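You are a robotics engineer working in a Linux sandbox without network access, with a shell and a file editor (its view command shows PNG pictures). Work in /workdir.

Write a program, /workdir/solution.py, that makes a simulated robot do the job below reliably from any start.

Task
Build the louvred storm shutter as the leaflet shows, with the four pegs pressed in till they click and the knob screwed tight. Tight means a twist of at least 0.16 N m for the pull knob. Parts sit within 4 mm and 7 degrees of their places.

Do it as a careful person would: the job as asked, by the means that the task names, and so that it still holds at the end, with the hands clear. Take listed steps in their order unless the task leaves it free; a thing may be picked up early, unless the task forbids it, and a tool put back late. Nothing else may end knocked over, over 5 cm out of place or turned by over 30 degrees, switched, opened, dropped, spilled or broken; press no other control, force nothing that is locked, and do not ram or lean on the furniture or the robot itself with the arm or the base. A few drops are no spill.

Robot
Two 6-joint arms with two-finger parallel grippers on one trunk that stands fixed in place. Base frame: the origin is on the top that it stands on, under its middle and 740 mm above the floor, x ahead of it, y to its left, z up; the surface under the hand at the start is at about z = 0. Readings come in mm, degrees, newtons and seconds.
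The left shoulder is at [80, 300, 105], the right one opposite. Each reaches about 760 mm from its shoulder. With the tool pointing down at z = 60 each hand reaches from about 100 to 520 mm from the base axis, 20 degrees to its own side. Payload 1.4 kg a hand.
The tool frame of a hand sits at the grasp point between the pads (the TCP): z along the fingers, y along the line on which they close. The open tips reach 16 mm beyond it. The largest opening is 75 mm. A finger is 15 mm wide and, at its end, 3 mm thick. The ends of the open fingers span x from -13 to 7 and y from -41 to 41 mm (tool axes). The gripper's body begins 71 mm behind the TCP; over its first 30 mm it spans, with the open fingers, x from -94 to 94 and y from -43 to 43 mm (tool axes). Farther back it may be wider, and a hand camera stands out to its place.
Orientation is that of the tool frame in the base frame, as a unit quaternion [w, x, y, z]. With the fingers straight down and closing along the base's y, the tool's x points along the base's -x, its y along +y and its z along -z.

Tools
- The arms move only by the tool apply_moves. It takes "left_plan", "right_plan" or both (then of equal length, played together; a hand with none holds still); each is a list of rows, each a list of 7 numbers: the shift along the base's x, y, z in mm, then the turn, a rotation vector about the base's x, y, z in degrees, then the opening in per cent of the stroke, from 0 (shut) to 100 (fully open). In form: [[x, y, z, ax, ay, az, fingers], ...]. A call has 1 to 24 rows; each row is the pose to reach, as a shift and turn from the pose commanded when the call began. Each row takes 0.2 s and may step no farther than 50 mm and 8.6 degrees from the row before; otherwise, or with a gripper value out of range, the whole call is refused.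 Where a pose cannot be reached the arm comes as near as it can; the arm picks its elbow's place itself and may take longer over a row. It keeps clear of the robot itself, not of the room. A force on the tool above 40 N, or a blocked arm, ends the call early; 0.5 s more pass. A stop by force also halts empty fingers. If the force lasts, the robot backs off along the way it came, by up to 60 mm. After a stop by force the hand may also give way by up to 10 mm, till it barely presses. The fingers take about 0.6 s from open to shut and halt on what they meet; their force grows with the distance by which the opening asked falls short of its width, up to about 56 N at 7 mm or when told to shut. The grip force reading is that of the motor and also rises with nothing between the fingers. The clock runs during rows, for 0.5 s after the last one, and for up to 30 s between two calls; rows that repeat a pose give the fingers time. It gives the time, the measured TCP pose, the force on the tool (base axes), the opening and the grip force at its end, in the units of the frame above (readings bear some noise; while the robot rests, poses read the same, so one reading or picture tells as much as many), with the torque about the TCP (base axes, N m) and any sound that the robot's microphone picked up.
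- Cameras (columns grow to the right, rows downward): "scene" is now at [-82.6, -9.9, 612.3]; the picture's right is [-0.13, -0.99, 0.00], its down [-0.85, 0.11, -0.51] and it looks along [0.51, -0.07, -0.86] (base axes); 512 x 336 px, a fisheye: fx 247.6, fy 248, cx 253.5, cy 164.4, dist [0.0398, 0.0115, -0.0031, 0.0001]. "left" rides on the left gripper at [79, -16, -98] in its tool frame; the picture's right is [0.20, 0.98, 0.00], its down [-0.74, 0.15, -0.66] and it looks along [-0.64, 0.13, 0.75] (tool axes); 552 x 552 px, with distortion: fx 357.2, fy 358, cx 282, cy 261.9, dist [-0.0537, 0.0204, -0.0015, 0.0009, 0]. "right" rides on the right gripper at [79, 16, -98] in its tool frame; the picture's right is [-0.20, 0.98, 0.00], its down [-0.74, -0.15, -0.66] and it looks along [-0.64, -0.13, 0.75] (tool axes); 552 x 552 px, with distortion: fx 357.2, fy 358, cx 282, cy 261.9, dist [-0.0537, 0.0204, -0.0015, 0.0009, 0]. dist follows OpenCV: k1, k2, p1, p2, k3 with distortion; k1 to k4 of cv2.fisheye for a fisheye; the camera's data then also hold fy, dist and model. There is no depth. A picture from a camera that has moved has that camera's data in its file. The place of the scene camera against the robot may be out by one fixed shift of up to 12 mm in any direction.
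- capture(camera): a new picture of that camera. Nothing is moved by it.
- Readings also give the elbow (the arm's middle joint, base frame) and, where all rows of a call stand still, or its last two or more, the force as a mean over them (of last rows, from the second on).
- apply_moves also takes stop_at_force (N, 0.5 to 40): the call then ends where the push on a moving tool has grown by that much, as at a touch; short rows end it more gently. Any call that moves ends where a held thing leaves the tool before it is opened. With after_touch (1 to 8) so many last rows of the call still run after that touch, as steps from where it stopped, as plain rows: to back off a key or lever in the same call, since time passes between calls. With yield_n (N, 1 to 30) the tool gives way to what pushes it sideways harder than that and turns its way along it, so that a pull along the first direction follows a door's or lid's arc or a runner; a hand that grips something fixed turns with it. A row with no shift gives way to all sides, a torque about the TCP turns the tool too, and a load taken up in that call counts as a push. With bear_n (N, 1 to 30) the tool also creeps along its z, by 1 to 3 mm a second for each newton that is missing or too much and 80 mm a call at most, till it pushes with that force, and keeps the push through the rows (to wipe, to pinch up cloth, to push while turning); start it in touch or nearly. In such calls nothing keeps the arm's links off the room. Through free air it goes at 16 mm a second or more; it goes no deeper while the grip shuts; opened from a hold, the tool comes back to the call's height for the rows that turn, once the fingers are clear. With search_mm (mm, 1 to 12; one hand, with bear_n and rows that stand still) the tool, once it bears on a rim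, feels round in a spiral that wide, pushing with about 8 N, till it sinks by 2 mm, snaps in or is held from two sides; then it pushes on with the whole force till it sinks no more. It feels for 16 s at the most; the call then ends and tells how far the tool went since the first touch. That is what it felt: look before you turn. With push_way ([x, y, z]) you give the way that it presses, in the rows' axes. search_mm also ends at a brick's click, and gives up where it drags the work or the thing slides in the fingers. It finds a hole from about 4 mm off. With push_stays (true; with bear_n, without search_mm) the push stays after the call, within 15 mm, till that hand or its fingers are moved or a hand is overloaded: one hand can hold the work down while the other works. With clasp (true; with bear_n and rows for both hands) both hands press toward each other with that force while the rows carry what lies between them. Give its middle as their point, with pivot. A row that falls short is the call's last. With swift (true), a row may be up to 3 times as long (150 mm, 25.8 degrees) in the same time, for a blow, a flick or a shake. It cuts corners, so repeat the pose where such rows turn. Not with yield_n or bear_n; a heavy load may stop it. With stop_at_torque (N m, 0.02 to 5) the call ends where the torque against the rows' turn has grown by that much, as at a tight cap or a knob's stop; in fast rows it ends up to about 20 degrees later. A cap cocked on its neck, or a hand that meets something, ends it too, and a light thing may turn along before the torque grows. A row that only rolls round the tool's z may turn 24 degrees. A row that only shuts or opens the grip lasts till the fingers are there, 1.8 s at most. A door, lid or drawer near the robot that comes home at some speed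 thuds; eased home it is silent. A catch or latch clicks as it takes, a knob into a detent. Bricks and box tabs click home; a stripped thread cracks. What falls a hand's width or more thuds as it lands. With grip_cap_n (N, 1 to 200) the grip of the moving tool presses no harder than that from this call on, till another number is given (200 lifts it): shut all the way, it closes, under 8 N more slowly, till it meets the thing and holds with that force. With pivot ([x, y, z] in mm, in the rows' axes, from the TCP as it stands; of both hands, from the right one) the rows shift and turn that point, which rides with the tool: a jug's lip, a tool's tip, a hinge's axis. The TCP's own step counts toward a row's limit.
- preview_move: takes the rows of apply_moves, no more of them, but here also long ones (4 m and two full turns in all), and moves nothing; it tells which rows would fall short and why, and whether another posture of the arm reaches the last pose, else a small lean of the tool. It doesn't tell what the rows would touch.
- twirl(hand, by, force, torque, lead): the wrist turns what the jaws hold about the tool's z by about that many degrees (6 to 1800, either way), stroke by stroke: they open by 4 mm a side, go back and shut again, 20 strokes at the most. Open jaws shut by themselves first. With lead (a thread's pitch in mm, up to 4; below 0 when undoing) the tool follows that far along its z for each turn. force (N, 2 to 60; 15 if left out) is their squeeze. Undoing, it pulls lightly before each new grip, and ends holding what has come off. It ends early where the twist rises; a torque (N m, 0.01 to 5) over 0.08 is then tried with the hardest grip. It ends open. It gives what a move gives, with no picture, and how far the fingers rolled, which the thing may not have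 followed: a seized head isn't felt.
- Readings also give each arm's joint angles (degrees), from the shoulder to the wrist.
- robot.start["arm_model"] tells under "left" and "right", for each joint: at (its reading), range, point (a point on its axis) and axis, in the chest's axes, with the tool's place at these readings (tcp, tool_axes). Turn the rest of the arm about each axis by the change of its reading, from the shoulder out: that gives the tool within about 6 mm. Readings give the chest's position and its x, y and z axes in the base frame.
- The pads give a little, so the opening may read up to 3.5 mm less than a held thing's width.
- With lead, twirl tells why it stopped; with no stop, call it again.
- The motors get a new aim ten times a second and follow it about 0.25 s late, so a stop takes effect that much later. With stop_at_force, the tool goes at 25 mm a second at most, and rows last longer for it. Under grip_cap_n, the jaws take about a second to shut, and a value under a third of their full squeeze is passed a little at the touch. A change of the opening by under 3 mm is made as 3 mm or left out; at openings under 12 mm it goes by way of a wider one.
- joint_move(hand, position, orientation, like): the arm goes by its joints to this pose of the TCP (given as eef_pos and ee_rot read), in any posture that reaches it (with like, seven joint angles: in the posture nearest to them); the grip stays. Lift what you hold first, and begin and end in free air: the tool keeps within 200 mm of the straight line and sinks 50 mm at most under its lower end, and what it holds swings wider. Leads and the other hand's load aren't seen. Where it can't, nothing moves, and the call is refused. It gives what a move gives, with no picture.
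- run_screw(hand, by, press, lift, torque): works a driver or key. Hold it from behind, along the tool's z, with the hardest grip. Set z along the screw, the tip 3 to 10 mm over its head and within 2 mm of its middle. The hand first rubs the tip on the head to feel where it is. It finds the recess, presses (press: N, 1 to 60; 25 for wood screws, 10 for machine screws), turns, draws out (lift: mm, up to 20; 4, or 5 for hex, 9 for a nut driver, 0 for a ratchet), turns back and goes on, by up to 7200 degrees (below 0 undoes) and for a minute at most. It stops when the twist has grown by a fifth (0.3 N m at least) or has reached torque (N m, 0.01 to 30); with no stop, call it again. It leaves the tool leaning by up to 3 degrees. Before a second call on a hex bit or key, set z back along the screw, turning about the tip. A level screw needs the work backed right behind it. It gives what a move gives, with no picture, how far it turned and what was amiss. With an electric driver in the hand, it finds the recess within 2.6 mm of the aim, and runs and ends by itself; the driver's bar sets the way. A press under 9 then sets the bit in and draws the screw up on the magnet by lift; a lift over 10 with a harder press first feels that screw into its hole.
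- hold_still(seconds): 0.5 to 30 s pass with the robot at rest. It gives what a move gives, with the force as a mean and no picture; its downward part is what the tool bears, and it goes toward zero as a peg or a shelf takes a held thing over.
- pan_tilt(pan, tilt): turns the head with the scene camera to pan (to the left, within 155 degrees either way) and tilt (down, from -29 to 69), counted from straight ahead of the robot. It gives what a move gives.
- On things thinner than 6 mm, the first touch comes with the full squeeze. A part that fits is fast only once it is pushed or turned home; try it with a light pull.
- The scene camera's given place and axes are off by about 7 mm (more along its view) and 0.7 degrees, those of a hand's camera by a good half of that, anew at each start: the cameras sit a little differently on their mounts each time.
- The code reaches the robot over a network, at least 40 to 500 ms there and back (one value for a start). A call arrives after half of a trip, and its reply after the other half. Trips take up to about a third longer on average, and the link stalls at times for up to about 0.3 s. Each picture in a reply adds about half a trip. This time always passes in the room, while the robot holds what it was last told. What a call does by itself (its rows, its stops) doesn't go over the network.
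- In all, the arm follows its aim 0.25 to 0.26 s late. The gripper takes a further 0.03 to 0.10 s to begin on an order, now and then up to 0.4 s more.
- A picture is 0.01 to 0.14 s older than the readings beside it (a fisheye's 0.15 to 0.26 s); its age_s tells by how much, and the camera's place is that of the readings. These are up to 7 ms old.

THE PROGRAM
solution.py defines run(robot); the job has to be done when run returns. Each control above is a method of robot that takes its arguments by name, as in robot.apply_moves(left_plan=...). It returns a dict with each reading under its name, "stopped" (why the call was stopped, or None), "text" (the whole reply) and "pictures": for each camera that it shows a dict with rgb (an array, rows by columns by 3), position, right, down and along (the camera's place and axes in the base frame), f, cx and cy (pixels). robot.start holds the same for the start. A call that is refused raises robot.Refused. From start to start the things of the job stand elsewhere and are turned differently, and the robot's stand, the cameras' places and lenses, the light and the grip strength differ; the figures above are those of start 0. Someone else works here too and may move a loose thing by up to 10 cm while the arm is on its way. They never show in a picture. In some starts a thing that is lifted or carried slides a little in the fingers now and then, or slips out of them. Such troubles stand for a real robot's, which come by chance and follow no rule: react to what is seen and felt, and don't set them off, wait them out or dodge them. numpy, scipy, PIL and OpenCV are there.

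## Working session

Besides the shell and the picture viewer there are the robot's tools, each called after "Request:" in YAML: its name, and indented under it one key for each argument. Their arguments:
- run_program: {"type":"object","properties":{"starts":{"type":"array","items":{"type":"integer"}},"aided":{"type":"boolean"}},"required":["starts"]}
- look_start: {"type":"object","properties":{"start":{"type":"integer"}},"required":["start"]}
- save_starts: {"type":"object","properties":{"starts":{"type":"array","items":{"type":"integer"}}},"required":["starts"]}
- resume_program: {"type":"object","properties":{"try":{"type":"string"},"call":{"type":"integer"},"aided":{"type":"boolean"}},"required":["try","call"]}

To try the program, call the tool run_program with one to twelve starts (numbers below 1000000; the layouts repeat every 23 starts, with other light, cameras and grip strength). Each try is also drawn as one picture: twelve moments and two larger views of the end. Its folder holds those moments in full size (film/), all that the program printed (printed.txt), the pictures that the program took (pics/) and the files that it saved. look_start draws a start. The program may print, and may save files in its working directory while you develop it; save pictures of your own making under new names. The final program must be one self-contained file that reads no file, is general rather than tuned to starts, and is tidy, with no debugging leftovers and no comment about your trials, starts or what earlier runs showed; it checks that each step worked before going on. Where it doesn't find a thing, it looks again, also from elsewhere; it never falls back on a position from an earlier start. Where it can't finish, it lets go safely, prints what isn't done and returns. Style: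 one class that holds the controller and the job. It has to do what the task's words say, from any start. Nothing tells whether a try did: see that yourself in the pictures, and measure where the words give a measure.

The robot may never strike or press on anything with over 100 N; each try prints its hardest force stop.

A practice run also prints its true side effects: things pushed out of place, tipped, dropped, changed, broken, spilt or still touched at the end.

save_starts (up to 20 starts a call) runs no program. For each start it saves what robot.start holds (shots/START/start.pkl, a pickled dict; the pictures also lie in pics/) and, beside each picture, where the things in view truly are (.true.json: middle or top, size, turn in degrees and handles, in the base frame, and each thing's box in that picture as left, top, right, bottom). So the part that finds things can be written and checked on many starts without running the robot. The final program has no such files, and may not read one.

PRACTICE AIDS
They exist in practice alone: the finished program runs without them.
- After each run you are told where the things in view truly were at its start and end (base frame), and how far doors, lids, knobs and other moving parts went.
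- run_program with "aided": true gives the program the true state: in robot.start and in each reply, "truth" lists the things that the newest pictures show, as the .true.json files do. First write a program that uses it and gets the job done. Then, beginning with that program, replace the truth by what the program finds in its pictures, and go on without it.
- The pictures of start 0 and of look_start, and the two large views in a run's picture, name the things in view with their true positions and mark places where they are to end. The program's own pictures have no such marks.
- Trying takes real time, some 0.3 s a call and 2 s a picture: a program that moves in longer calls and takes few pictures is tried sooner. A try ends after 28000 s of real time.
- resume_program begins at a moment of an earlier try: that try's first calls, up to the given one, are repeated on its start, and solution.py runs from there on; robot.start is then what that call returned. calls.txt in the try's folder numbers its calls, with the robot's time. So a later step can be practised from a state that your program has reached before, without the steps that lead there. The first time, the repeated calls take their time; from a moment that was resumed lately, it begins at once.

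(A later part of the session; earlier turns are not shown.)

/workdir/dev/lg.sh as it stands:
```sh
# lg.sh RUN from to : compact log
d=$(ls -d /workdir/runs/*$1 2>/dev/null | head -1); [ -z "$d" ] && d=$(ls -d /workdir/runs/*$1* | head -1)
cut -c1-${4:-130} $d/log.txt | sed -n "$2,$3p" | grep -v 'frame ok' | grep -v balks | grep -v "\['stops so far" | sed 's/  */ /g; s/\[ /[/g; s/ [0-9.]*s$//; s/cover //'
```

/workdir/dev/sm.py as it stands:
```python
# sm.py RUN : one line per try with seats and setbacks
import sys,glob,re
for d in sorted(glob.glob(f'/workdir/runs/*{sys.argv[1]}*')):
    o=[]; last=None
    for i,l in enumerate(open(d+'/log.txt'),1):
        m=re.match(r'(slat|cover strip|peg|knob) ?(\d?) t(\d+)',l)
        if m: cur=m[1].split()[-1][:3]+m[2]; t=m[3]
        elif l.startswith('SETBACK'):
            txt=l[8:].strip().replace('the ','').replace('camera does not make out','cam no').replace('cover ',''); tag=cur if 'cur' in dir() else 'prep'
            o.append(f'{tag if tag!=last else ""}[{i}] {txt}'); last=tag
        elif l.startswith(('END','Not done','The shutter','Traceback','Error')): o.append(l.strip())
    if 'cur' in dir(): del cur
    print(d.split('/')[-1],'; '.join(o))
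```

Request:
run_program:
  starts: [107,108,110,111,112,113,114,115,116,117,122,126]

```text
start 107: the program ran to its end; ended at 2247 s after 1948 calls; force stops 0; side effects: none; picture: runs/048_start107/film.png
truly, at the start (base frame, mm): louvre slat middle [284.0, 224.0, 29.0], turned -110.0 degrees; louvre slat middle [274.0, 195.0, 29.0], turned -110.0 degrees; louvre slat middle [263.0, 166.0, 29.0], turned -110.0 degrees; louvre slat middle [252.0, 137.0, 29.0], turned -110.0 degrees; louvre slat middle [241.0, 108.0, 29.0], turned -110.0 degrees; louvre slat middle [231.0, 79.0, 29.0], turned -110.0 degrees; louvre slat middle [220.0, 50.0, 29.0], turned -110.0 degrees; cover strip middle [143.0, -438.0, 17.0], turned 4.0 degrees; cover strip middle [288.0, -512.0, 20.0], turned 0.0 degrees; shutter peg middle [93.0, -503.0, 8.0], turned -123.0 degrees; shutter peg middle [523.0, -481.0, 8.0], turned 16.0 degrees; shutter peg middle [191.0, -700.0, 8.0], turned 175.0 degrees; shutter peg middle [439.0, -434.0, 8.0], turned 29.0 degrees; leaflet middle [538.0, -179.0, 133.0], turned -91.0 degrees; shutter frame middle [263.0, -210.0, 30.0], turned -90.0 degrees; slat holder middle [252.0, 137.0, 11.0], turned -110.0 degrees
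truly, at the end (base frame, mm): louvre slat middle [265.0, -311.0, 23.0], turned -90.0 degrees; louvre slat middle [262.0, -277.0, 23.0], turned -90.0 degrees; louvre slat middle [262.0, -243.0, 23.0], turned -90.0 degrees; louvre slat middle [262.0, -209.0, 23.0], turned -90.0 degrees; louvre slat middle [263.0, -175.0, 23.0], turned 90.0 degrees; louvre slat middle [265.0, -141.0, 23.0], turned 90.0 degrees; louvre slat middle [263.0, -107.0, 23.0], turned -90.0 degrees; cover strip middle [175.0, -210.0, 48.0], turned -90.0 degrees; cover strip middle [353.0, -210.0, 48.0], turned 90.0 degrees; shutter peg middle [353.0, -73.0, 48.0], turned -166.0 degrees; shutter peg middle [175.0, -346.0, 48.0], turned -147.0 degrees; shutter peg middle [175.0, -74.0, 48.0], turned -18.0 degrees; pull knob middle [264.0, -51.0, 64.0], turned 30.0 degrees
t should
peg 4 t1263 call1078
SETBACK the peg does not come to hand as it should
peg 4 t1408 call1254
SETBACK the peg does not come to hand as it should
peg 4 t1565 call1443
SETBACK the peg does not come to hand as it should
peg 4 t1712 call1622
knob t1844 call1785
The shutter is built.
END t 2246.9

start 108: the program ran to its end; ended at 2040 s after 1226 calls; force stops 0; side effects: none; picture: runs/048_start108/film.png
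truly, at the start (base frame, mm): louvre slat middle [369.0, 521.0, 29.0], turned -114.0 degrees; louvre slat middle [356.0, 492.0, 29.0], turned -114.0 degrees; louvre slat middle [344.0, 464.0, 29.0], turned -114.0 degrees; louvre slat middle [331.0, 436.0, 29.0], turned -114.0 degrees; louvre slat middle [318.0, 407.0, 29.0], turned -114.0 degrees; louvre slat middle [306.0, 379.0, 29.0], turned -114.0 degrees; louvre slat middle [293.0, 351.0, 29.0], turned -114.0 degrees; cover strip middle [286.0, -169.0, 20.0], turned -3.0 degrees; cover strip middle [283.0, -223.0, 20.0], turned -3.0 degrees; shutter peg middle [261.0, -411.0, 8.0], turned 129.0 degrees; shutter peg middle [495.0, -276.0, 8.0], turned -51.0 degrees; shutter peg middle [432.0, -320.0, 8.0], turned -15.0 degrees; shutter peg middle [468.0, -95.0, 8.0], turned 154.0 degrees; pull knob middle [487.0, -390.0, 14.0], turned 19.0 degrees; peg block middle [293.0, -295.0, 11.0], turned -90.0 degrees; bead rest middle [285.0, -196.0, 7.0], turned -93.0 degrees
truly, at the end (base frame, mm): louvre slat middle [314.0, -12.0, 23.0], turned -90.0 degrees; louvre slat middle [313.0, 22.0, 23.0], turned -90.0 degrees; louvre slat middle [313.0, 56.0, 23.0], turned -90.0 degrees; louvre slat middle [314.0, 90.0, 23.0], turned -90.0 degrees; louvre slat middle [314.0, 124.0, 23.0], turned -90.0 degrees; louvre slat middle [315.0, 158.0, 23.0], turned -90.0 degrees; louvre slat middle [313.0, 192.0, 23.0], turned -90.0 degrees; cover strip middle [225.0, 89.0, 48.0], turned 90.0 degrees; cover strip middle [402.0, 90.0, 48.0], turned 90.0 degrees; shutter peg middle [403.0, 225.0, 48.0], turned -130.0 degrees; shutter peg middle [225.0, 225.0, 48.0], turned -30.0 degrees; pull knob middle [314.0, 248.0,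 64.0], turned -28.0 degrees
 t156 call75
slat 3 t213 call111
slat 4 t266 call144
slat 5 t362 call203
slat 6 t446 call256
slat 7 t537 call311
cover strip 1 t642 call376
cover strip 2 t758 call422
peg 1 t813 call459
peg 2 t1063 call609
peg 3 t1205 call695
peg 4 t1354 call834
knob t1530 call1009
The shutter is built.
END t 2039.5

start 110: the program ran to its end; ended at 1657 s after 1151 calls; force stops 0; side effects: none; picture: runs/048_start110/film.png
truly, at the start (base frame, mm): louvre slat middle [215.0, 189.0, 29.0], turned -90.0 degrees; louvre slat middle [215.0, 158.0, 29.0], turned -90.0 degrees; louvre slat middle [215.0, 127.0, 29.0], turned -90.0 degrees; louvre slat middle [215.0, 96.0, 29.0], turned -90.0 degrees; louvre slat middle [215.0, 65.0, 29.0], turned -90.0 degrees; louvre slat middle [215.0, 34.0, 29.0], turned -90.0 degrees; louvre slat middle [215.0, 3.0, 29.0], turned -90.0 degrees; cover strip middle [320.0, -477.0, 14.0], turned 179.0 degrees; cover strip middle [590.0, -597.0, 6.0], turned 84.0 degrees; shutter peg middle [184.0, -574.0, 8.0], turned 123.0 degrees; shutter peg middle [227.0, -736.0, 8.0], turned 34.0 degrees; shutter peg middle [484.0, -425.0, 8.0], turned 58.0 degrees; pull knob middle [51.0, -536.0, 14.0], turned 81.0 degrees; shutter frame middle [313.0, -260.0, 30.0], turned -90.0 degrees; bead rest middle [360.0, -536.0, 7.0], turned -85.0 degrees; slat holder middle [215.0, 96.0, 11.0], turned -90.0 degrees
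truly, at the end (base frame, mm): louvre slat middle [314.0, -361.0, 23.0], turned -90.0 degrees; louvre slat middle [313.0, -327.0, 23.0], turned -90.0 degrees; louvre slat middle [314.0, -293.0, 23.0], turned -90.0 degrees; louvre slat middle [314.0, -259.0, 23.0], turned -90.0 degrees; louvre slat middle [315.0, -225.0, 23.0], turned -90.0 degrees; louvre slat middle [313.0, -191.0, 23.0], turned -90.0 degrees; louvre slat middle [313.0, -157.0, 23.0], turned -90.0 degrees; cover strip middle [402.0, -260.0, 48.0], turned -90.0 degrees; cover strip middle [224.0, -259.0, 48.0], turned -90.0 degrees; shutter peg middle [225.0, -395.0, 48.0], turned 119.0 degrees; shutter peg middle [225.0, -123.0, 48.0], turned -163.0 degrees; pull knob middle [314.0, -100.0, 64.0], turned 115.0 degrees
87
slat 6 t359 call226
slat 7 t437 call281
cover strip 1 t522 call347
SETBACK the right hand missed the cover strip
cover strip 1 t582 call372
cover strip 2 t635 call403
peg 1 t732 call476
peg 2 t841 call554
peg 3 t932 call615
peg 4 t1113 call823
knob t1243 call989
The shutter is built.
END t 1656.8

start 111: the program ran to its end; ended at 2378 s after 1634 calls; force stops 0; side effects: none; picture: runs/048_start111/film.png
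truly, at the start (base frame, mm): louvre slat middle [159.0, 156.0, 29.0], turned -78.0 degrees; louvre slat middle [166.0, 125.0, 29.0], turned -78.0 degrees; louvre slat middle [172.0, 95.0, 29.0], turned -78.0 degrees; louvre slat middle [178.0, 65.0, 29.0], turned -78.0 degrees; louvre slat middle [185.0, 34.0, 29.0], turned -78.0 degrees; louvre slat middle [191.0, 4.0, 29.0], turned -78.0 degrees; louvre slat middle [198.0, -26.0, 29.0], turned -78.0 degrees; cover strip middle [297.0, -502.0, 20.0], turned 173.0 degrees; cover strip middle [338.0, -562.0, 20.0], turned 0.0 degrees; shutter peg middle [81.0, -633.0, 8.0], turned -47.0 degrees; shutter peg middle [150.0, -575.0, 8.0], turned -136.0 degrees; shutter peg middle [484.0, -629.0, 8.0], turned -73.0 degrees; pull knob middle [538.0, -596.0, 14.0], turned -79.0 degrees; peg block middle [293.0, -645.0, 11.0], turned -90.0 degrees; bead rest middle [338.0, -535.0, 7.0], turned -90.0 degrees; slat holder middle [178.0, 65.0, 11.0], turned -78.0 degrees
truly, at the end (base frame, mm): louvre slat middle [314.0, -361.0, 23.0], turned 90.0 degrees; louvre slat middle [314.0, -327.0, 23.0], turned 90.0 degrees; louvre slat middle [314.0, -293.0, 23.0], turned 90.0 degrees; louvre slat middle [314.0, -259.0, 23.0], turned 90.0 degrees; louvre slat middle [313.0, -225.0, 23.0], turned 90.0 degrees; louvre slat middle [314.0, -191.0, 23.0], turned 90.0 degrees; louvre slat middle [313.0, -157.0, 23.0], turned -90.0 degrees; cover strip middle [402.0, -259.0, 48.0], turned -90.0 degrees; cover strip middle [225.0, -259.0, 48.0], turned 90.0 degrees; pull knob middle [314.0, -100.0, 64.0], turned -102.0 degrees
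strip 1 t692 call502
cover strip 2 t765 call537
peg 1 t821 call581
peg 2 t979 call677
peg 3 t1085 call747
SETBACK the peg has not clicked
peg 3 t1251 call928
peg 4 t1296 call972
SETBACK the left arm was stopped: out of reach
peg 4 t1569 call1071
knob t1938 call1368
The shutter is built.
END t 2378.4

start 112: the program ran to its end; ended at 2596 s after 1488 calls; force stops 0; side effects: none; picture: runs/048_start112/film.png
truly, at the start (base frame, mm): louvre slat middle [209.0, 464.0, 29.0], turned -67.0 degrees; louvre slat middle [221.0, 435.0, 29.0], turned -67.0 degrees; louvre slat middle [233.0, 407.0, 29.0], turned -67.0 degrees; louvre slat middle [245.0, 378.0, 29.0], turned -67.0 degrees; louvre slat middle [257.0, 349.0, 29.0], turned -67.0 degrees; louvre slat middle [269.0, 321.0, 29.0], turned -67.0 degrees; louvre slat middle [281.0, 292.0, 29.0], turned -67.0 degrees; cover strip middle [271.0, -211.0, 20.0], turned -3.0 degrees; cover strip middle [269.0, -265.0, 20.0], turned -3.0 degrees; shutter peg middle [274.0, -417.0, 8.0], turned -62.0 degrees; shutter peg middle [145.0, -93.0, 8.0], turned -105.0 degrees; shutter peg middle [103.0, -433.0, 8.0], turned -162.0 degrees; peg block middle [293.0, -345.0, 11.0], turned -90.0 degrees; bead rest middle [270.0, -238.0, 7.0], turned -93.0 degrees; slat holder middle [245.0, 378.0, 11.0], turned -67.0 degrees; shutter frame middle [313.0, 40.0, 30.0], turned -90.0 degrees
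truly, at the end (base frame, mm): louvre slat middle [314.0, -61.0, 23.0], turned -90.0 degrees; louvre slat middle [313.0, -27.0, 23.0], turned -90.0 degrees; louvre slat middle [315.0, 7.0, 23.0], turned -90.0 degrees; louvre slat middle [314.0, 41.0, 23.0], turned -90.0 degrees; louvre slat middle [314.0, 75.0, 23.0], turned -90.0 degrees; louvre slat middle [314.0, 109.0, 23.0], turned -90.0 degrees; louvre slat middle [315.0, 143.0, 23.0], turned -90.0 degrees; cover strip middle [403.0, 40.0, 48.0], turned 90.0 degrees; cover strip middle [225.0, 40.0, 48.0], turned 90.0 degrees; shutter peg middle [225.0, 176.0, 48.0], turned -113.0 degrees; shutter peg middle [403.0, 176.0, 48.0], turned -147.0 degrees; pull knob middle [314.0, 199.0, 64.0], turned 12.0 degrees
p 1 t765 call482
cover strip 2 t940 call546
peg 1 t996 call583
SETBACK the right arm was stopped: out of reach
peg 1 t1068 call613
peg 2 t1259 call733
peg 3 t1410 call870
peg 4 t1577 call1021
SETBACK no peg is to be made out
peg 4 t1814 call1117
knob t2153 call1313
The shutter is built.
END t 2596.0

start 113: the program ran to its end; ended at 2219 s after 1395 calls; force stops 0; side effects: none; picture: runs/048_start113/film.png
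truly, at the start (base frame, mm): louvre slat middle [256.0, 147.0, 29.0], turned -129.0 degrees; louvre slat middle [237.0, 123.0, 29.0], turned -129.0 degrees; louvre slat middle [217.0, 99.0, 29.0], turned -129.0 degrees; louvre slat middle [198.0, 75.0, 29.0], turned -129.0 degrees; louvre slat middle [178.0, 51.0, 29.0], turned -129.0 degrees; louvre slat middle [159.0, 27.0, 29.0], turned -129.0 degrees; louvre slat middle [139.0, 3.0, 29.0], turned -129.0 degrees; cover strip middle [433.0, -571.0, 20.0], turned -179.0 degrees; cover strip middle [236.0, -772.0, 6.0], turned -151.0 degrees; shutter peg middle [119.0, -571.0, 8.0], turned -125.0 degrees; shutter peg middle [446.0, -665.0, 8.0], turned -137.0 degrees; pull knob middle [538.0, -427.0, 14.0], turned -160.0 degrees; peg block middle [293.0, -645.0, 11.0], turned -90.0 degrees; bead rest middle [338.0, -535.0, 7.0], turned -89.0 degrees; slat holder middle [198.0, 75.0, 11.0], turned -129.0 degrees; paint tin middle [738.0, 290.0, 53.0], turned -80.0 degrees
truly, at the end (base frame, mm): louvre slat middle [313.0, -362.0, 23.0], turned -91.0 degrees; louvre slat middle [312.0, -328.0, 23.0], turned -91.0 degrees; louvre slat middle [313.0, -294.0, 23.0], turned 89.0 degrees; louvre slat middle [313.0, -260.0, 23.0], turned 89.0 degrees; louvre slat middle [312.0, -226.0, 23.0], turned 89.0 degrees; louvre slat middle [314.0, -192.0, 23.0], turned 89.0 degrees; louvre slat middle [314.0, -158.0, 23.0], turned 89.0 degrees; cover strip middle [402.0, -261.0, 48.0], turned -90.0 degrees; cover strip middle [224.0, -258.0, 48.0], turned 89.0 degrees; shutter peg middle [401.0, -397.0, 48.0], turned -149.0 degrees; shutter peg middle [222.0, -395.0, 49.0], turned 119.0 degrees; shutter peg middle [403.0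, -125.0, 48.0], turned 120.0 degrees; shutter peg middle [225.0, -123.0, 48.0], turned 29.0 degrees; pull knob middle [315.0, -101.0, 64.0], turned 143.0 degrees
89
slat 6 t471 call226
slat 7 t568 call278
cover strip 1 t683 call341
cover strip 2 t794 call383
peg 1 t866 call429
peg 2 t1007 call509
SETBACK something is in the way of the right hand
peg 2 t1051 call542
peg 3 t1210 call648
peg 4 t1440 call866
knob t1668 call1086
The shutter is built.
END t 2218.3

start 114: the program ran to its end; ended at 2095 s after 1614 calls; force stops 0; side effects: none; picture: runs/048_start114/film.png
truly, at the start (base frame, mm): louvre slat middle [347.0, 382.0, 29.0], turned -65.0 degrees; louvre slat middle [360.0, 354.0, 29.0], turned -65.0 degrees; louvre slat middle [373.0, 325.0, 29.0], turned -65.0 degrees; louvre slat middle [386.0, 297.0, 29.0], turned -65.0 degrees; louvre slat middle [399.0, 269.0, 29.0], turned -65.0 degrees; louvre slat middle [412.0, 241.0, 29.0], turned -65.0 degrees; louvre slat middle [425.0, 213.0, 29.0], turned -65.0 degrees; cover strip middle [298.0, -281.0, 18.0], turned 173.0 degrees; cover strip middle [338.0, -362.0, 20.0], turned 0.0 degrees; shutter peg middle [424.0, -569.0, 8.0], turned -175.0 degrees; shutter peg middle [548.0, -311.0, 8.0], turned -47.0 degrees; shutter peg middle [555.0, -390.0, 8.0], turned -141.0 degrees; pull knob middle [614.0, -411.0, 14.0], turned -43.0 degrees; slat holder middle [386.0, 297.0, 11.0], turned -65.0 degrees; peg block middle [293.0, -445.0, 11.0], turned -90.0 degrees; bead rest middle [338.0, -335.0, 7.0], turned -90.0 degrees
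truly, at the end (base frame, mm): louvre slat middle [315.0, -162.0, 23.0], turned -90.0 degrees; louvre slat middle [313.0, -128.0, 23.0], turned -90.0 degrees; louvre slat middle [315.0, -94.0, 23.0], turned -90.0 degrees; louvre slat middle [314.0, -60.0, 23.0], turned -90.0 degrees; louvre slat middle [314.0, -26.0, 23.0], turned -90.0 degrees; louvre slat middle [313.0, 8.0, 23.0], turned -90.0 degrees; louvre slat middle [315.0, 42.0, 23.0], turned -90.0 degrees; cover strip middle [225.0, -59.0, 48.0], turned -90.0 degrees; cover strip middle [403.0, -60.0, 48.0], turned 90.0 degrees; shutter peg middle [403.0, 76.0, 48.0], turned -120.0 degrees; shutter peg middle [225.0, 76.0, 48.0], turned -1.0 degrees; pull knob middle [314.0, 99.0, 64.0], turned -28.0 degrees
d pose is now the measured one
cover strip 2 t906 call562
peg 1 t974 call612
SETBACK the peg has not clicked
peg 1 t1161 call758
peg 2 t1194 call780
SETBACK the peg is not where it was
peg 2 t1221 call830
peg 3 t1354 call982
peg 4 t1505 call1167
knob t1689 call1448
The shutter is built.
END t 2094.9

start 115: the program ran to its end; ended at 2523 s after 2196 calls; force stops 1, the hardest at 40 N; side effects: none; picture: runs/048_start115/film.png
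truly, at the start (base frame, mm): louvre slat middle [305.0, 366.0, 29.0], turned -96.0 degrees; louvre slat middle [302.0, 335.0, 29.0], turned -96.0 degrees; louvre slat middle [299.0, 304.0, 29.0], turned -96.0 degrees; louvre slat middle [295.0, 273.0, 29.0], turned -96.0 degrees; louvre slat middle [292.0, 242.0, 29.0], turned -96.0 degrees; louvre slat middle [289.0, 211.0, 29.0], turned -96.0 degrees; louvre slat middle [286.0, 181.0, 29.0], turned -96.0 degrees; cover strip middle [295.0, -289.0, 20.0], turned 1.0 degrees; cover strip middle [296.0, -343.0, 20.0], turned 1.0 degrees; shutter peg middle [480.0, -382.0, 8.0], turned 97.0 degrees; shutter peg middle [29.0, -166.0, 8.0], turned -167.0 degrees; shutter peg middle [143.0, -530.0, 8.0], turned 126.0 degrees; shutter peg middle [502.0, -162.0, 8.0], turned 72.0 degrees; pull knob middle [543.0, -330.0, 14.0], turned -124.0 degrees; slat holder middle [295.0, 273.0, 11.0], turned -96.0 degrees; bead rest middle [295.0, -316.0, 7.0], turned -89.0 degrees
truly, at the end (base frame, mm): louvre slat middle [315.0, -161.0, 23.0], turned -90.0 degrees; louvre slat middle [314.0, -127.0, 23.0], turned -90.0 degrees; louvre slat middle [314.0, -93.0, 23.0], turned -90.0 degrees; louvre slat middle [313.0, -59.0, 23.0], turned -90.0 degrees; louvre slat middle [313.0, -25.0, 23.0], turned -90.0 degrees; louvre slat middle [313.0, 9.0, 23.0], turned -90.0 degrees; louvre slat middle [313.0, 43.0, 23.0], turned -90.0 degrees; cover strip middle [403.0, -59.0, 48.0], turned -90.0 degrees; cover strip middle [225.0, -60.0, 48.0], turned 90.0 degrees; shutter peg middle [225.0, 77.0, 49.0], turned -71.0 degrees; shutter peg middle [403.0, 76.0, 48.0], turned -165.0 degrees; pull knob middle [314.0, 99.0, 64.0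], turned 118.0 degrees
ll1146
SETBACK the peg is not where it was
peg 2 t1459 call1159
peg 3 t1557 call1218
SETBACK something is in the way of the right hand
peg 3 t1670 call1449
peg 4 t1796 call1554
SETBACK the right arm was stopped: out of reach
peg 4 t1865 call1726
knob t2081 call2034
The shutter is built.
END t 2522.4

start 116: the program ran to its end; ended at 1741 s after 1557 calls; force stops 0; side effects: none; picture: runs/048_start116/film.png
truly, at the start (base frame, mm): louvre slat middle [252.0, 67.0, 29.0], turned -124.0 degrees; louvre slat middle [235.0, 41.0, 29.0], turned -124.0 degrees; louvre slat middle [218.0, 15.0, 29.0], turned -124.0 degrees; louvre slat middle [200.0, -10.0, 29.0], turned -124.0 degrees; louvre slat middle [183.0, -36.0, 29.0], turned -124.0 degrees; louvre slat middle [166.0, -62.0, 29.0], turned -124.0 degrees; louvre slat middle [148.0, -87.0, 29.0], turned -124.0 degrees; cover strip middle [320.0, -596.0, 20.0], turned -1.0 degrees; cover strip middle [320.0, -650.0, 20.0], turned -1.0 degrees; shutter peg middle [126.0, -512.0, 8.0], turned 44.0 degrees; shutter peg middle [126.0, -740.0, 8.0], turned -171.0 degrees; shutter peg middle [673.0, -615.0, 8.0], turned -38.0 degrees; shutter peg middle [217.0, -848.0, 8.0], turned -97.0 degrees; pull knob middle [407.0, -836.0, 14.0], turned -120.0 degrees; shutter frame middle [313.0, -360.0, 30.0], turned -90.0 degrees; leaflet middle [631.0, -238.0, 133.0], turned -85.0 degrees
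truly, at the end (base frame, mm): louvre slat middle [314.0, -461.0, 23.0], turned -90.0 degrees; louvre slat middle [314.0, -427.0, 23.0], turned 90.0 degrees; louvre slat middle [313.0, -393.0, 23.0], turned 90.0 degrees; louvre slat middle [314.0, -359.0, 23.0], turned 90.0 degrees; louvre slat middle [313.0, -325.0, 23.0], turned 90.0 degrees; louvre slat middle [312.0, -291.0, 23.0], turned 90.0 degrees; louvre slat middle [313.0, -257.0, 23.0], turned 90.0 degrees; cover strip middle [403.0, -360.0, 48.0], turned -90.0 degrees; cover strip middle [225.0, -359.0, 48.0], turned -90.0 degrees; shutter peg middle [225.0, -495.0, 48.0], turned 119.0 degrees; pull knob middle [314.0, -200.0, 64.0], turned -83.0 degrees
327
peg 1 t637 call365
peg 2 t752 call440
SETBACK the peg is not where it was
peg 2 t770 call450
peg 3 t904 call556
SETBACK the peg is not where it was
peg 3 t938 call636
SETBACK the peg is not where it was
peg 3 t965 call706
peg 4 t1135 call983
knob t1282 call1151
The shutter is built.
END t 1740.9

start 117: the program ran to its end; ended at 1893 s after 1417 calls; force stops 0; side effects: none; picture: runs/048_start117/film.png
truly, at the start (base frame, mm): louvre slat middle [342.0, 171.0, 29.0], turned -89.0 degrees; louvre slat middle [343.0, 140.0, 29.0], turned -89.0 degrees; louvre slat middle [344.0, 109.0, 29.0], turned -89.0 degrees; louvre slat middle [344.0, 78.0, 29.0], turned -89.0 degrees; louvre slat middle [345.0, 47.0, 29.0], turned -89.0 degrees; louvre slat middle [346.0, 16.0, 29.0], turned -89.0 degrees; louvre slat middle [347.0, -15.0, 29.0], turned -89.0 degrees; cover strip middle [225.0, -487.0, 19.0], turned 4.0 degrees; cover strip middle [372.0, -541.0, 20.0], turned 3.0 degrees; shutter peg middle [494.0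, -449.0, 8.0], turned 87.0 degrees; shutter peg middle [75.0, -593.0, 8.0], turned -169.0 degrees; pull knob middle [494.0, -327.0, 14.0], turned 3.0 degrees; shutter frame middle [313.0, -260.0, 30.0], turned -90.0 degrees; slat holder middle [344.0, 78.0, 11.0], turned -89.0 degrees; bead rest middle [338.0, -535.0, 7.0], turned -90.0 degrees; leaflet middle [705.0, -276.0, 133.0], turned -101.0 degrees
truly, at the end (base frame, mm): louvre slat middle [315.0, -361.0, 23.0], turned -90.0 degrees; louvre slat middle [312.0, -327.0, 23.0], turned -90.0 degrees; louvre slat middle [315.0, -293.0, 23.0], turned -90.0 degrees; louvre slat middle [314.0, -259.0, 23.0], turned -90.0 degrees; louvre slat middle [314.0, -225.0, 23.0], turned -90.0 degrees; louvre slat middle [315.0, -191.0, 23.0], turned -90.0 degrees; louvre slat middle [314.0, -157.0, 23.0], turned -90.0 degrees; cover strip middle [403.0, -260.0, 48.0], turned -90.0 degrees; cover strip middle [225.0, -259.0, 48.0], turned 90.0 degrees; shutter peg middle [402.0, -395.0, 48.0], turned 164.0 degrees; shutter peg middle [224.0, -395.0, 48.0], turned 92.0 degrees; shutter peg middle [403.0, -123.0, 48.0], turned -120.0 degrees; pull knob middle [314.0, -100.0, 64.0], turned -172.0 degrees
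; the commanded pose is now the measured one
cover strip 1 t636 call334
cover strip 2 t685 call369
peg 1 t740 call409
peg 2 t883 call510
SETBACK something is in the way of the right hand
peg 2 t967 call636
peg 3 t1076 call715
peg 4 t1270 call999
knob t1448 call1258
The shutter is built.
END t 1893.2

start 122: the program ran to its end; ended at 2132 s after 1325 calls; force stops 0; side effects: none; picture: runs/048_start122/film.png
truly, at the start (base frame, mm): louvre slat middle [340.0, 280.0, 29.0], turned -90.0 degrees; louvre slat middle [340.0, 249.0, 29.0], turned -90.0 degrees; louvre slat middle [340.0, 218.0, 29.0], turned -90.0 degrees; louvre slat middle [340.0, 187.0, 29.0], turned -90.0 degrees; louvre slat middle [340.0, 156.0, 29.0], turned -90.0 degrees; louvre slat middle [341.0, 125.0, 29.0], turned -90.0 degrees; louvre slat middle [341.0, 94.0, 29.0], turned -90.0 degrees; cover strip middle [310.0, -417.0, 20.0], turned -2.0 degrees; cover strip middle [308.0, -471.0, 20.0], turned -2.0 degrees; shutter peg middle [295.0, -609.0, 8.0], turned 175.0 degrees; shutter peg middle [136.0, -584.0, 8.0], turned -94.0 degrees; shutter peg middle [509.0, -240.0, 8.0], turned -63.0 degrees; shutter peg middle [549.0, -534.0, 8.0], turned 166.0 degrees; pull knob middle [431.0, -534.0, 14.0], turned -7.0 degrees; slat holder middle [340.0, 187.0, 11.0], turned -90.0 degrees; shutter frame middle [313.0, -160.0, 30.0], turned -90.0 degrees
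truly, at the end (base frame, mm): louvre slat middle [315.0, -263.0, 23.0], turned -90.0 degrees; louvre slat middle [314.0, -229.0, 23.0], turned -90.0 degrees; louvre slat middle [313.0, -195.0, 23.0], turned -90.0 degrees; louvre slat middle [314.0, -161.0, 23.0], turned -90.0 degrees; louvre slat middle [314.0, -127.0, 23.0], turned -90.0 degrees; louvre slat middle [315.0, -93.0, 23.0], turned -90.0 degrees; louvre slat middle [313.0, -59.0, 23.0], turned -90.0 degrees; cover strip middle [403.0, -161.0, 48.0], turned 90.0 degrees; cover strip middle [224.0, -161.0, 48.0], turned 90.0 degrees; shutter peg middle [225.0, -25.0, 48.0], turned 151.0 degrees; shutter peg middle [403.0, -25.0, 48.0], turned -165.0 degrees; pull knob middle [314.0, -2.0, 64.0], turned 74.0 degrees
call456
peg 1 t863 call494
peg 2 t1022 call574
peg 3 t1220 call744
peg 4 t1405 call915
knob t1630 call1148
SETBACK the right arm was stopped: stopped in row 6 (right hand): the held thing left the tool; the commanded pose is now the measured one
knob t1705 call1186
The shutter is built.
END t 2131.7

start 126: the program ran to its end; ended at 3068 s after 1747 calls; force stops 0; side effects: none; picture: runs/048_start126/film.png
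truly, at the start (base frame, mm): louvre slat middle [390.0, 93.0, 29.0], turned -119.0 degrees; louvre slat middle [376.0, 66.0, 29.0], turned -119.0 degrees; louvre slat middle [361.0, 39.0, 29.0], turned -119.0 degrees; louvre slat middle [346.0, 12.0, 29.0], turned -119.0 degrees; louvre slat middle [331.0, -15.0, 29.0], turned -119.0 degrees; louvre slat middle [316.0, -43.0, 29.0], turned -119.0 degrees; louvre slat middle [301.0, -70.0, 29.0], turned -119.0 degrees; cover strip middle [168.0, -630.0, 18.0], turned 176.0 degrees; cover strip middle [552.0, -689.0, 6.0], turned -159.0 degrees; shutter peg middle [50.0, -449.0, 8.0], turned -56.0 degrees; shutter peg middle [74.0, -495.0, 8.0], turned -159.0 degrees; pull knob middle [50.0, -763.0, 14.0], turned -23.0 degrees; shutter frame middle [263.0, -310.0, 30.0], turned -90.0 degrees; leaflet middle [643.0, -294.0, 133.0], turned -97.0 degrees; paint tin middle [688.0, 240.0, 53.0], turned -80.0 degrees; slat holder middle [346.0, 12.0, 11.0], turned -119.0 degrees
truly, at the end (base frame, mm): louvre slat middle [264.0, -411.0, 23.0], turned -90.0 degrees; louvre slat middle [264.0, -377.0, 23.0], turned -90.0 degrees; louvre slat middle [265.0, -343.0, 23.0], turned -90.0 degrees; louvre slat middle [265.0, -309.0, 23.0], turned -90.0 degrees; louvre slat middle [264.0, -275.0, 23.0], turned -90.0 degrees; louvre slat middle [264.0, -241.0, 23.0], turned -90.0 degrees; louvre slat middle [263.0, -207.0, 23.0], turned -90.0 degrees; cover strip middle [352.0, -309.0, 48.0], turned 90.0 degrees; cover strip middle [175.0, -309.0, 48.0], turned 90.0 degrees; pull knob middle [264.0, -150.0, 64.0], turned 127.0 degrees
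44 call486
slat 2 t1153 call490
slat 3 t1157 call493
slat 4 t1170 call497
slat 5 t1182 call501
slat 6 t1186 call504
slat 7 t1198 call508
cover strip 2 t1319 call556
peg 1 t1449 call649
peg 2 t1566 call710
peg 3 t1825 call894
peg 4 t2189 call1254
knob t2634 call1604
The shutter is built.
END t 3067.9
```

```bash
cd /workdir/dev; python sm.py 048 | cut -c1-700; for d in ../runs/048*; do echo -n "$d "; grep -c snap $d/texts.txt; done 2>/dev/null | tr '\n' ' '; ls ../runs/048_start111 | grep -v '^d[0-9]\|^ck_'
```

```text
048_start107 peg4[609] peg does not come to hand as it should; [710] peg does not come to hand as it should; [829] peg does not come to hand as it should; [938] peg does not come to hand as it should; The shutter is built.; END t 2246.9
048_start108 The shutter is built.; END t 2039.5
048_start110 str1[239] right hand missed strip; The shutter is built.; END t 1656.8
048_start111 peg3[517] peg has not clicked; peg4[584] left arm was stopped: out of reach; The shutter is built.; END t 2378.4
048_start112 peg1[314] right arm was stopped: out of reach; peg4[570] no peg is to be made out; The shutter is built.; END t 2596.0
048_start113 peg2[331] something is in way of right hand; The shutter is built.; END t 2218.3
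048_start114 sla3[71] neither hand's camera makes out slat; [79] neither hand's camera makes out slat; [87] neither hand's camera makes out slat; [95] neither hand's camera makes out slat; [104] something is in way of right hand; str1[279] right hand missed strip; str2[325] right arm was stopped: stopped in row 7 (right hand): held thing left tool; commanded pose is now measured one; peg1[448] peg has not clicked; peg2[477] peg is not where it was; The shutter is built.; END t 2094.9
048_start115 str1[280] right arm was stopped: out of reach; peg2[729] right arm was stopped: stopped in row 5 (right hand): force on tool passed its limit at 40 N (readings are from after stop); commanded pose is now measured one; [736] peg is not where it was; peg3[938] something is in way of right hand; peg4[1149] right arm was stopped: out of reach; The shutter is built.; END t 2522.4
048_start116 peg2[302] peg is not where it was; peg3[422] peg is not where it was; [454] peg is not where it was; The shutter is built.; END t 1740.9
048_start117 str1[210] right arm was stopped: stopped in row 7 (right hand): held thing left tool; commanded pose is now measured one; peg2[339] something is in way of right hand; The shutter is built.; END t 1893.2
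048_start122 kno[577] right arm was stopped: stopped in row 6 (right hand): held thing left tool; commanded pose is now measured one; The shutter is built.; END t 2131.7
048_start126 str1[283] strip does not go down between rails; [329] strip does not go down between rails; [378] strip does not go down between rails; The shutter is built.; END t 3067.9
../runs/048_start107 4 ../runs/048_start108 4 ../runs/048_start110 4 ../runs/048_start111 4 ../runs/048_start112 4 ../runs/048_start113 4 ../runs/048_start114 4 ../runs/048_start115 4 ../runs/048_start116 4 ../runs/048_start117 4 ../runs/048_start122 4 ../runs/048_start126 4 calls.txt
film
film.png
log.txt
moves.txt
pics
printed.txt
solution.py
store.pkl
texts.txt
```

View /workdir/runs/048_start111/film.png

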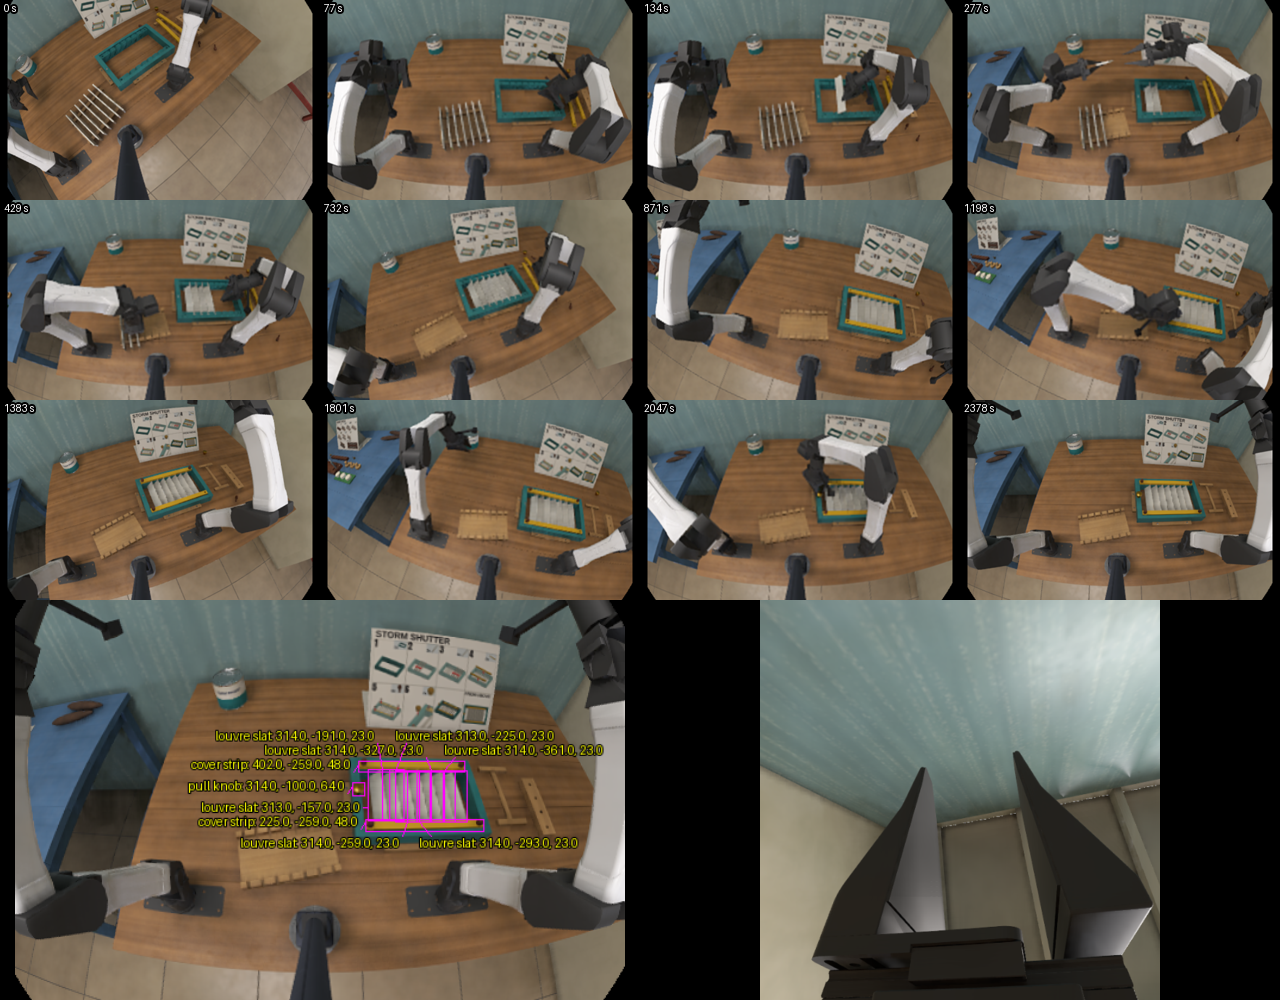

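```bash
cd /workdir/dev; sh lg.sh 048_start107 500 615 110 | grep -v ' #' | head -50; echo ------; sh lg.sh 048_start115 690 740 130 | cut -c1-120
```

```text
 proud 9.862157822218023 [-0.46 0.18 9.86 0.87 -0.44 -59.84]
 width 14.4
 press 4 [-0.15 0.23 7.38 -0.17 -0.05 -0.13] [1.0, 2.0, 6.4]
 press 7 [-0.64 -0.05 3.61 -0.52 0.12 -0.05] [0.5, 0.7, 8.5]
 press 10 [-0.32 0.51 2.31 -0.34 0.03 -0.06] [1.3, 1.5, 12.8]
 TEXT 1110.7 ['heard: snap']
 press 13 [-0.85 0.29 -2.38 -0.42 0.09 -0.06] [1.1, 1.8, 13.1]
 press 16 [-0.82 -0.95 -4.05 -0.69 0.19 -0.08] [-0.2, 3.2, 20.5]
 seated [0.46 0.32 -0.82 0.01 -0.11 0. ]
peg 4 t1117 call916
 offset [7.81 0.43 -0. ]
 plan @[537. -461.]>R35>@[406. 40.]>L1>@[189. -342.] t1127
 plan @[519. -459.]>Rh>@[416. 64.]>L1>@[189. -342.] t1152
 look_at [412. 68. 8.] peg
 forget peg [412. 68. 8.]
 plan @[415. 65.]>L1>@[189. -342.] t1180
 plan @[419. 79.]>Lh>@[388. 94.]>L1>@[189. -342.] t1199
 plan @[389. 95.]>L1>@[189. -342.] t1209
 plan @[392. 111.]>Lh>@[414. 92.]>L1>@[189. -342.] t1226
 plan @[412. 92.]>L1>@[189. -342.] t1236
 plan @[416. 108.]>Lh>@[414. 138.]>L1>@[189. -342.] t1251
SETBACK the peg does not come to hand as it should
peg 4 t1263 call1078
 offset [7.59 0.52 -0. ]
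------
 plan @[497. -154.]>R14>@[480. -236.]>R3>@[410. -192.] t1332
 #147 r peg ok n84 0.98/1.0 x1 d [-0.6 0.1 -0.9 -4.4 1.2 0.7]
 #148 r peg ok n76 0.88/0.9 x1 d [-0.2 0.3 -0.5 0.8 -0.3 0.2]
 #149 r peg* ok n33 0.79/0.7 x4 d [0.8 -0.3 0.7 0.1 0.5 0. ]
 plan @[484. -152.]>Rh>@[450. -436.]>R3>@[410. -192.] t1409
 #150 r peg* ok n38 0.88/0.9 x1 d [0.1 -0.1 -0.1 -0.1 -0.2 0. ]
 #151 r peg ok n73 0.87/0.9 x1 d [-0.3 -0.5 -0.3 1.1 -0.9 -0.3]
 plan @[451. -437.]>R3>@[410. -192.] t1427
 #152 r peg ok n47 0.92/0.9 x1 d [-0.4 0.4 -1.3 -1.7 1.4 0.5]
 #153 r peg ok n48 0.92/0.9 x1 d [0.4 0.2 -0.4 -0.3 0.6 0.1]
 TEXT 1435.0 ['stopped in row 5 (right hand): the force on the tool passed its limit at 40 N (the readings are from afte
SETBACK the right arm was stopped: stopped in row 5 (right hand): the force on the tool passed its limit at 40 N (the re
peg 2 t1437 call1146
 #154 r strip ok n72 1.00/1.0 x1 d [-0.1 -0.3 0.2 -0. -0. -0.1]
 offset [-1.11 0.11 -0. ]
 plan @[452. -437.]>R2>@[410. -192.] t1447
 #155 r peg NO n0 0.00/0.0 x7 d [0. 0. 0. 0. 0. 0.]
SETBACK the peg is not where it was
peg 2 t1459 call1159
 #156 r strip ok n97 1.00/1.0 x1 d [-0.2 -0. 0.2 0. -0. 0.1]
 offset [-1.09 0.04 -0. ]
```

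```bash
cd /workdir/dev; sed -n 555,612p ../runs/048_start107/log.txt | grep -v "frame ok" | cut -c1-110 | tail -22; echo ...; sh lg.sh 048_start107 938 1100 110 | grep -v ' #' | head -40; grep -n "^t14[23]" ../runs/048_start115/moves.txt | cut -c1-170 | head -12
```

```text
   balks l [0 1 1 1 1 1] [81. 46. 64. 13. 91.  4.]
   balks l [0 1 1 1 1 1] [77. 47. 63. 14. 76. -7.]
   balks l [0 1 1 1 0 1] [ 84.  49.  59.  18. 106.  15.]
  plan @[412.  92.]>L1>@[ 189. -342.] t1236 0.2s
   #167 l peg ok n82 0.92/0.9 x1 d [ 0.8 -0.5 -0.3  3.2 -1.9  0.3] 0.1s
   #168 l peg ok n84 0.98/1.0 x1 d [-0.5  0.9 -0.3  0.  -0.6  0.1] 0.1s
   #169 l peg* ok n65 1.00/1.0 x1 d [-0.1 -0.5  0.7 -0.7  0.   0.2] 0.1s
   balks l [0 1 1 1 1 1] [81. 48. 58. 20. 91.  4.]
   balks l [0 1 1 1 1 1] [78. 49. 57. 21. 77. -7.]
   balks l [0 1 1 1 1 1] [81. 48. 58. 20. 91.  4.]
   balks l [0 1 1 1 1 1] [78. 49. 57. 21. 77. -7.]
   balks l [0 0 1 1 0 1] [81. 43. 73.  2. 92.  4.]
   balks l [0 1 1 1 0 1] [ 85.  46.  68.   7. 108.  14.]
   balks l [0 1 1 1 1 1] [81. 46. 64. 13. 91.  4.]
   balks l [0 1 1 1 1 1] [77. 47. 63. 14. 76. -7.]
   balks l [0 1 1 1 0 1] [ 84.  49.  59.  18. 106.  15.]
  plan @[416. 108.]>Lh>@[414. 138.]>L1>@[ 189. -342.] t1251 1.1s
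   #170 l peg* ok n64 0.98/1.0 x1 d [-0.  -0.   0.1 -0.2 -0.   0.2] 0.0s
   #171 l peg ok n84 0.94/1.0 x1 d [ 2.4 -1.5 -0.4  3.3 -2.1 -1.9] 0.1s
SETBACK the peg does not come to hand as it should
peg 4 t1263 call1078
   #172 r cover strip ok n87 0.97/0.8 x1 d [-0.3  0.1  0.1 -0.   0.   0. ] 0.0s
...
SETBACK the peg does not come to hand as it should
peg 4 t1712 call1622
 offset [7.78 0.36 -0. ]
 plan @[411. 150.]>L1>@[189. -342.] t1714
 plan @[412. 165.]>Lh>@[189. -342.] t1734
 miss 22.0 [-7.54 5.6 -19.44 1.21 0.85 -1.19]
 miss 3.1 [-1.15 -1.59 2.28 -0.3 0.05 -0.31]
 offset [8.01 0.77 -0. ]
 miss 14.8 [6.65 0.84 -13.07 0.35 -0.15 -0.16]
 miss 1.8 [-0.89 0.42 1.43 -0.14 -0.16 -0.19]
 miss 2.1 [-1.83 0.78 0.01 -0.32 0.26 -0.33]
 miss 1.8 [-0.85 0.46 1.37 0.15 0.17 -0.12]
 lowered [0.12 -1.18 -1.55 -0.02 -0.06 -0.05]
 lowered [-1. 0.5 -2.33 0.61 0.31 -0. ]
 in hole 12.5 [-1.04 0.17 10.09 0.75 0.21 0.03]
 seated [-0.01 -0.02 9.68 0.7 0.28 -0. ]
 press with right 2.651045882855306 2.651045882855306 9.999999999999975 [-25.38 -34.45 138.69 66.27 93.27 
 offset [0. 0.04 -0. ]
 proud 9.00911609682565 [0.41 0.61 9.01 0.62 0.36 74.83]
 width 14.4
 press 4 [-0.5 -0.03 7.55 -0.11 0.24 0.35] [0.1, -0.6, 6.7]
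 press 7 [-0.59 -0.45 4.92 -0.11 0.24 0.13] [1.6, 1.2, 7.3]
 press 10 [-0.59 -0.45 3.01 -0.07 0.32 0.12] [1.4, -0.2, 12.6]
 TEXT 1825.8 ['heard: snap']
 press 13 [-0.71 -0.37 -1.9 0.04 0.59 0.11] [2.6, -0.4, 12.5]
 press 16 [-0.83 -0.64 -2.78 -0.05 0.62 0.09] [2.5, -0.6, 20.2]
 seated [-0.07 -0.16 -1.06 0.07 -0.01 -0. ]
 survey [('?', [461.0, -172.0]), ('frame', [276.0, -205.0]), ('strip', [187.0, -206.0]), ('peg', [363.0
knob t1844 call1785
 plan @[472. -568.]>R6>@[122. -638.]>R0>@[274. -46.] t1844
 plan @[465. -564.]>Rh>@[458. -488.]>R0>@[274. -46.] t1872
 plan @[460. -487.]>R0>@[274. -46.] t1884
 plan @[458. -487.]>Rh>@[274. -46.] t1902
 miss 10.6 [0.84 -0.08 -10.5 -0.01 -0.08 0.04]
 miss 1.8 [0.24 -0.82 -1.5 -0.12 0.1 -0.14]
 miss 12.6 [0.19 -0.94 -12.53 -0.14 0.11 -0.15]
 miss 1.4 [0.61 0.05 1.26 0.11 -0.06 0.1 ]
 lowered [0.8 0.3 2.4 0.01 -0.1 -0.15]
 on stud [0.21 0.08 5.4 0.04 -0.04 -0.04]
 seated [-0.07 0.32 5.22 0. -0.05 0. ]
22:t143.5 r rows7 q[ 10.5 -15.  126.4  13.6  22.6  98.6] lead[ 0.6  0.7  1.2 -1.6  1.2  1.1] p[309.8 -79.9 281.1] F[-0.2, -2.8, 3.5] w29.7 
381:t1420.0 r rows19 q[-18.2  20.6  95.3  45.4  94.9   9.1] lead[-0.9  1.5  0.5 -0.8  1.  -0.9] p[ 442.8 -427.1   60.3] F[0.0, 0.9, 2.8] w14.3 
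382:t1423.0 r rows9 q[-19.   25.1  98.9  37.6  94.6   8.6] lead[-0.7  1.6  0.6 -0.7 -1.  -0.8] p[ 448.6 -434.8   17.8] F[0.4, 1.3, 5.8] w14.3 
383:t1424.6 r rows4 q[-18.7  25.   98.8  37.5  93.4   8.7] lead[-0.3 -0.1 -0.1  0.1  1.2 -0.1] p[ 451.5 -429.8   19. ] F[0.4, 0.2, 1.8] w34.2 
384:t1426.6 r rows6 q[-18.1  18.1  97.3  46.7  93.7   9.3] lead[ 0.1 -1.8 -1.9  1.8  0.8  0.2] p[ 430.3 -421.2   64.6] F[-0.4, -1.1, -3.7] w34.4 
385:t1430.9 r rows8 q[-14.6  -2.9 131.6   9.8 101.1   9.7] lead[ 0.1 -1.5  0.6 -0.8  0.8  0.4] p[ 410.2 -413.2   59. ] F[5.3, -2.4, 0.6] w34.4 
386:t1432.9 r rows4 q[-16.    5.1 130.2   3.8 100.1   8.3] lead[-0.8  1.  -1.3 -1.4 -1.6 -0.9] p[ 428.8 -423.8   32. ] F[-5.4, 2.2, 0.5] w34.4 
387:t1435.0 r rows5 q[-16.6   9.3 129.    0.6  99.7   7.9] lead[-1.3  2.8 -2.1 -2.5 -2.1 -1.2] p[ 439.9 -430.4   18.9] F[-0.5, 0.3, -0.6] w34.4 stopped in row 5 (right ha
388:t1437.4 r rows8 q[-16.4   3.7 122.4  14.2  99.8   8. ] lead[ 0.1 -1.5 -1.3  0.3 -0.1  0.4] p[ 434.5 -430.4   65.1] F[-0.1, -0.1, -4.5] w34.4 
```

```bash
cd /workdir/dev; cat x20.py; cat ck.py; python ck.py 048_start107 peg4; grep -h "would meet" ../runs/048_start107/texts.txt | head -2; sed -n 940,965p ../runs/048_start107/log.txt | grep -v ' #' | cut -c1-90
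```

```text
class Dev(Dev):
    def build(s):
        for seat in s.seats:
            if not seat.done: s.persist(s.fill, seat, tries=5); break
import sys,glob,base64
# ck.py RUN seatname -> ck_.py
f=sorted(glob.glob(f'/workdir/runs/*{sys.argv[1]}*/ck_*_{sys.argv[2]}.bin'),key=lambda f:int(f.split('ck_')[1].split('_')[0]))[int(sys.argv[3]) if len(sys.argv)>3 else 0]
n=int(f.split('ck_')[1].split('_')[0]); open('/workdir/dev/ck_.py','w').write(f'CK = {base64.b64encode(open(f,"rb").read())!r}\nCK_CALL = {n}\n'); print(f.split('/')[3],'call',n)
048_start107 call 916
  offset [ 7.78  0.36 -0.  ]
   balks l [0 0 1 1 0 1] [81. 43. 73.  2. 92.  4.]
   balks l [0 0 1 1 0 1] [ 85.  46.  68.   7. 108.  14.]
   balks l [0 0 0 1 0 1] [81. 46. 64. 13. 91.  4.]
   balks l [0 0 0 1 0 1] [77. 47. 63. 14. 76. -7.]
   balks l [0 0 1 1 0 1] [ 84.  49.  59.  18. 106.  15.]
   balks l [0 0 1 1 0 1] [81. 43. 73.  2. 92.  4.]
   balks l [0 0 1 1 0 1] [ 85.  46.  68.   7. 108.  14.]
   balks l [0 0 0 1 0 1] [81. 46. 64. 13. 91.  4.]
   balks l [0 0 0 1 0 1] [77. 47. 63. 14. 76. -7.]
   balks l [0 0 1 1 0 1] [ 84.  49.  59.  18. 106.  15.]
  plan @[411. 150.]>L1>@[ 189. -342.] t1714 1.3s
   balks l [0 0 1 0 0 1] [81. 45. 67. 11. 92.  4.]
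   balks l [0 0 1 1 0 1] [77. 45. 66. 11. 76. -7.]
   balks l [0 0 1 1 0 1] [ 84.  47.  62.  16. 107.  15.]
  plan @[412. 165.]>Lh>@[ 189. -342.] t1734 0.1s
   balks l [0 0 1 0 0 1] [81. 45. 67. 11. 92.  4.]
   balks l [0 0 1 1 0 1] [77. 45. 66. 11. 76. -7.]
   balks l [0 0 1 1 0 1] [ 84.  47.  62.  16. 107.  15.]
```

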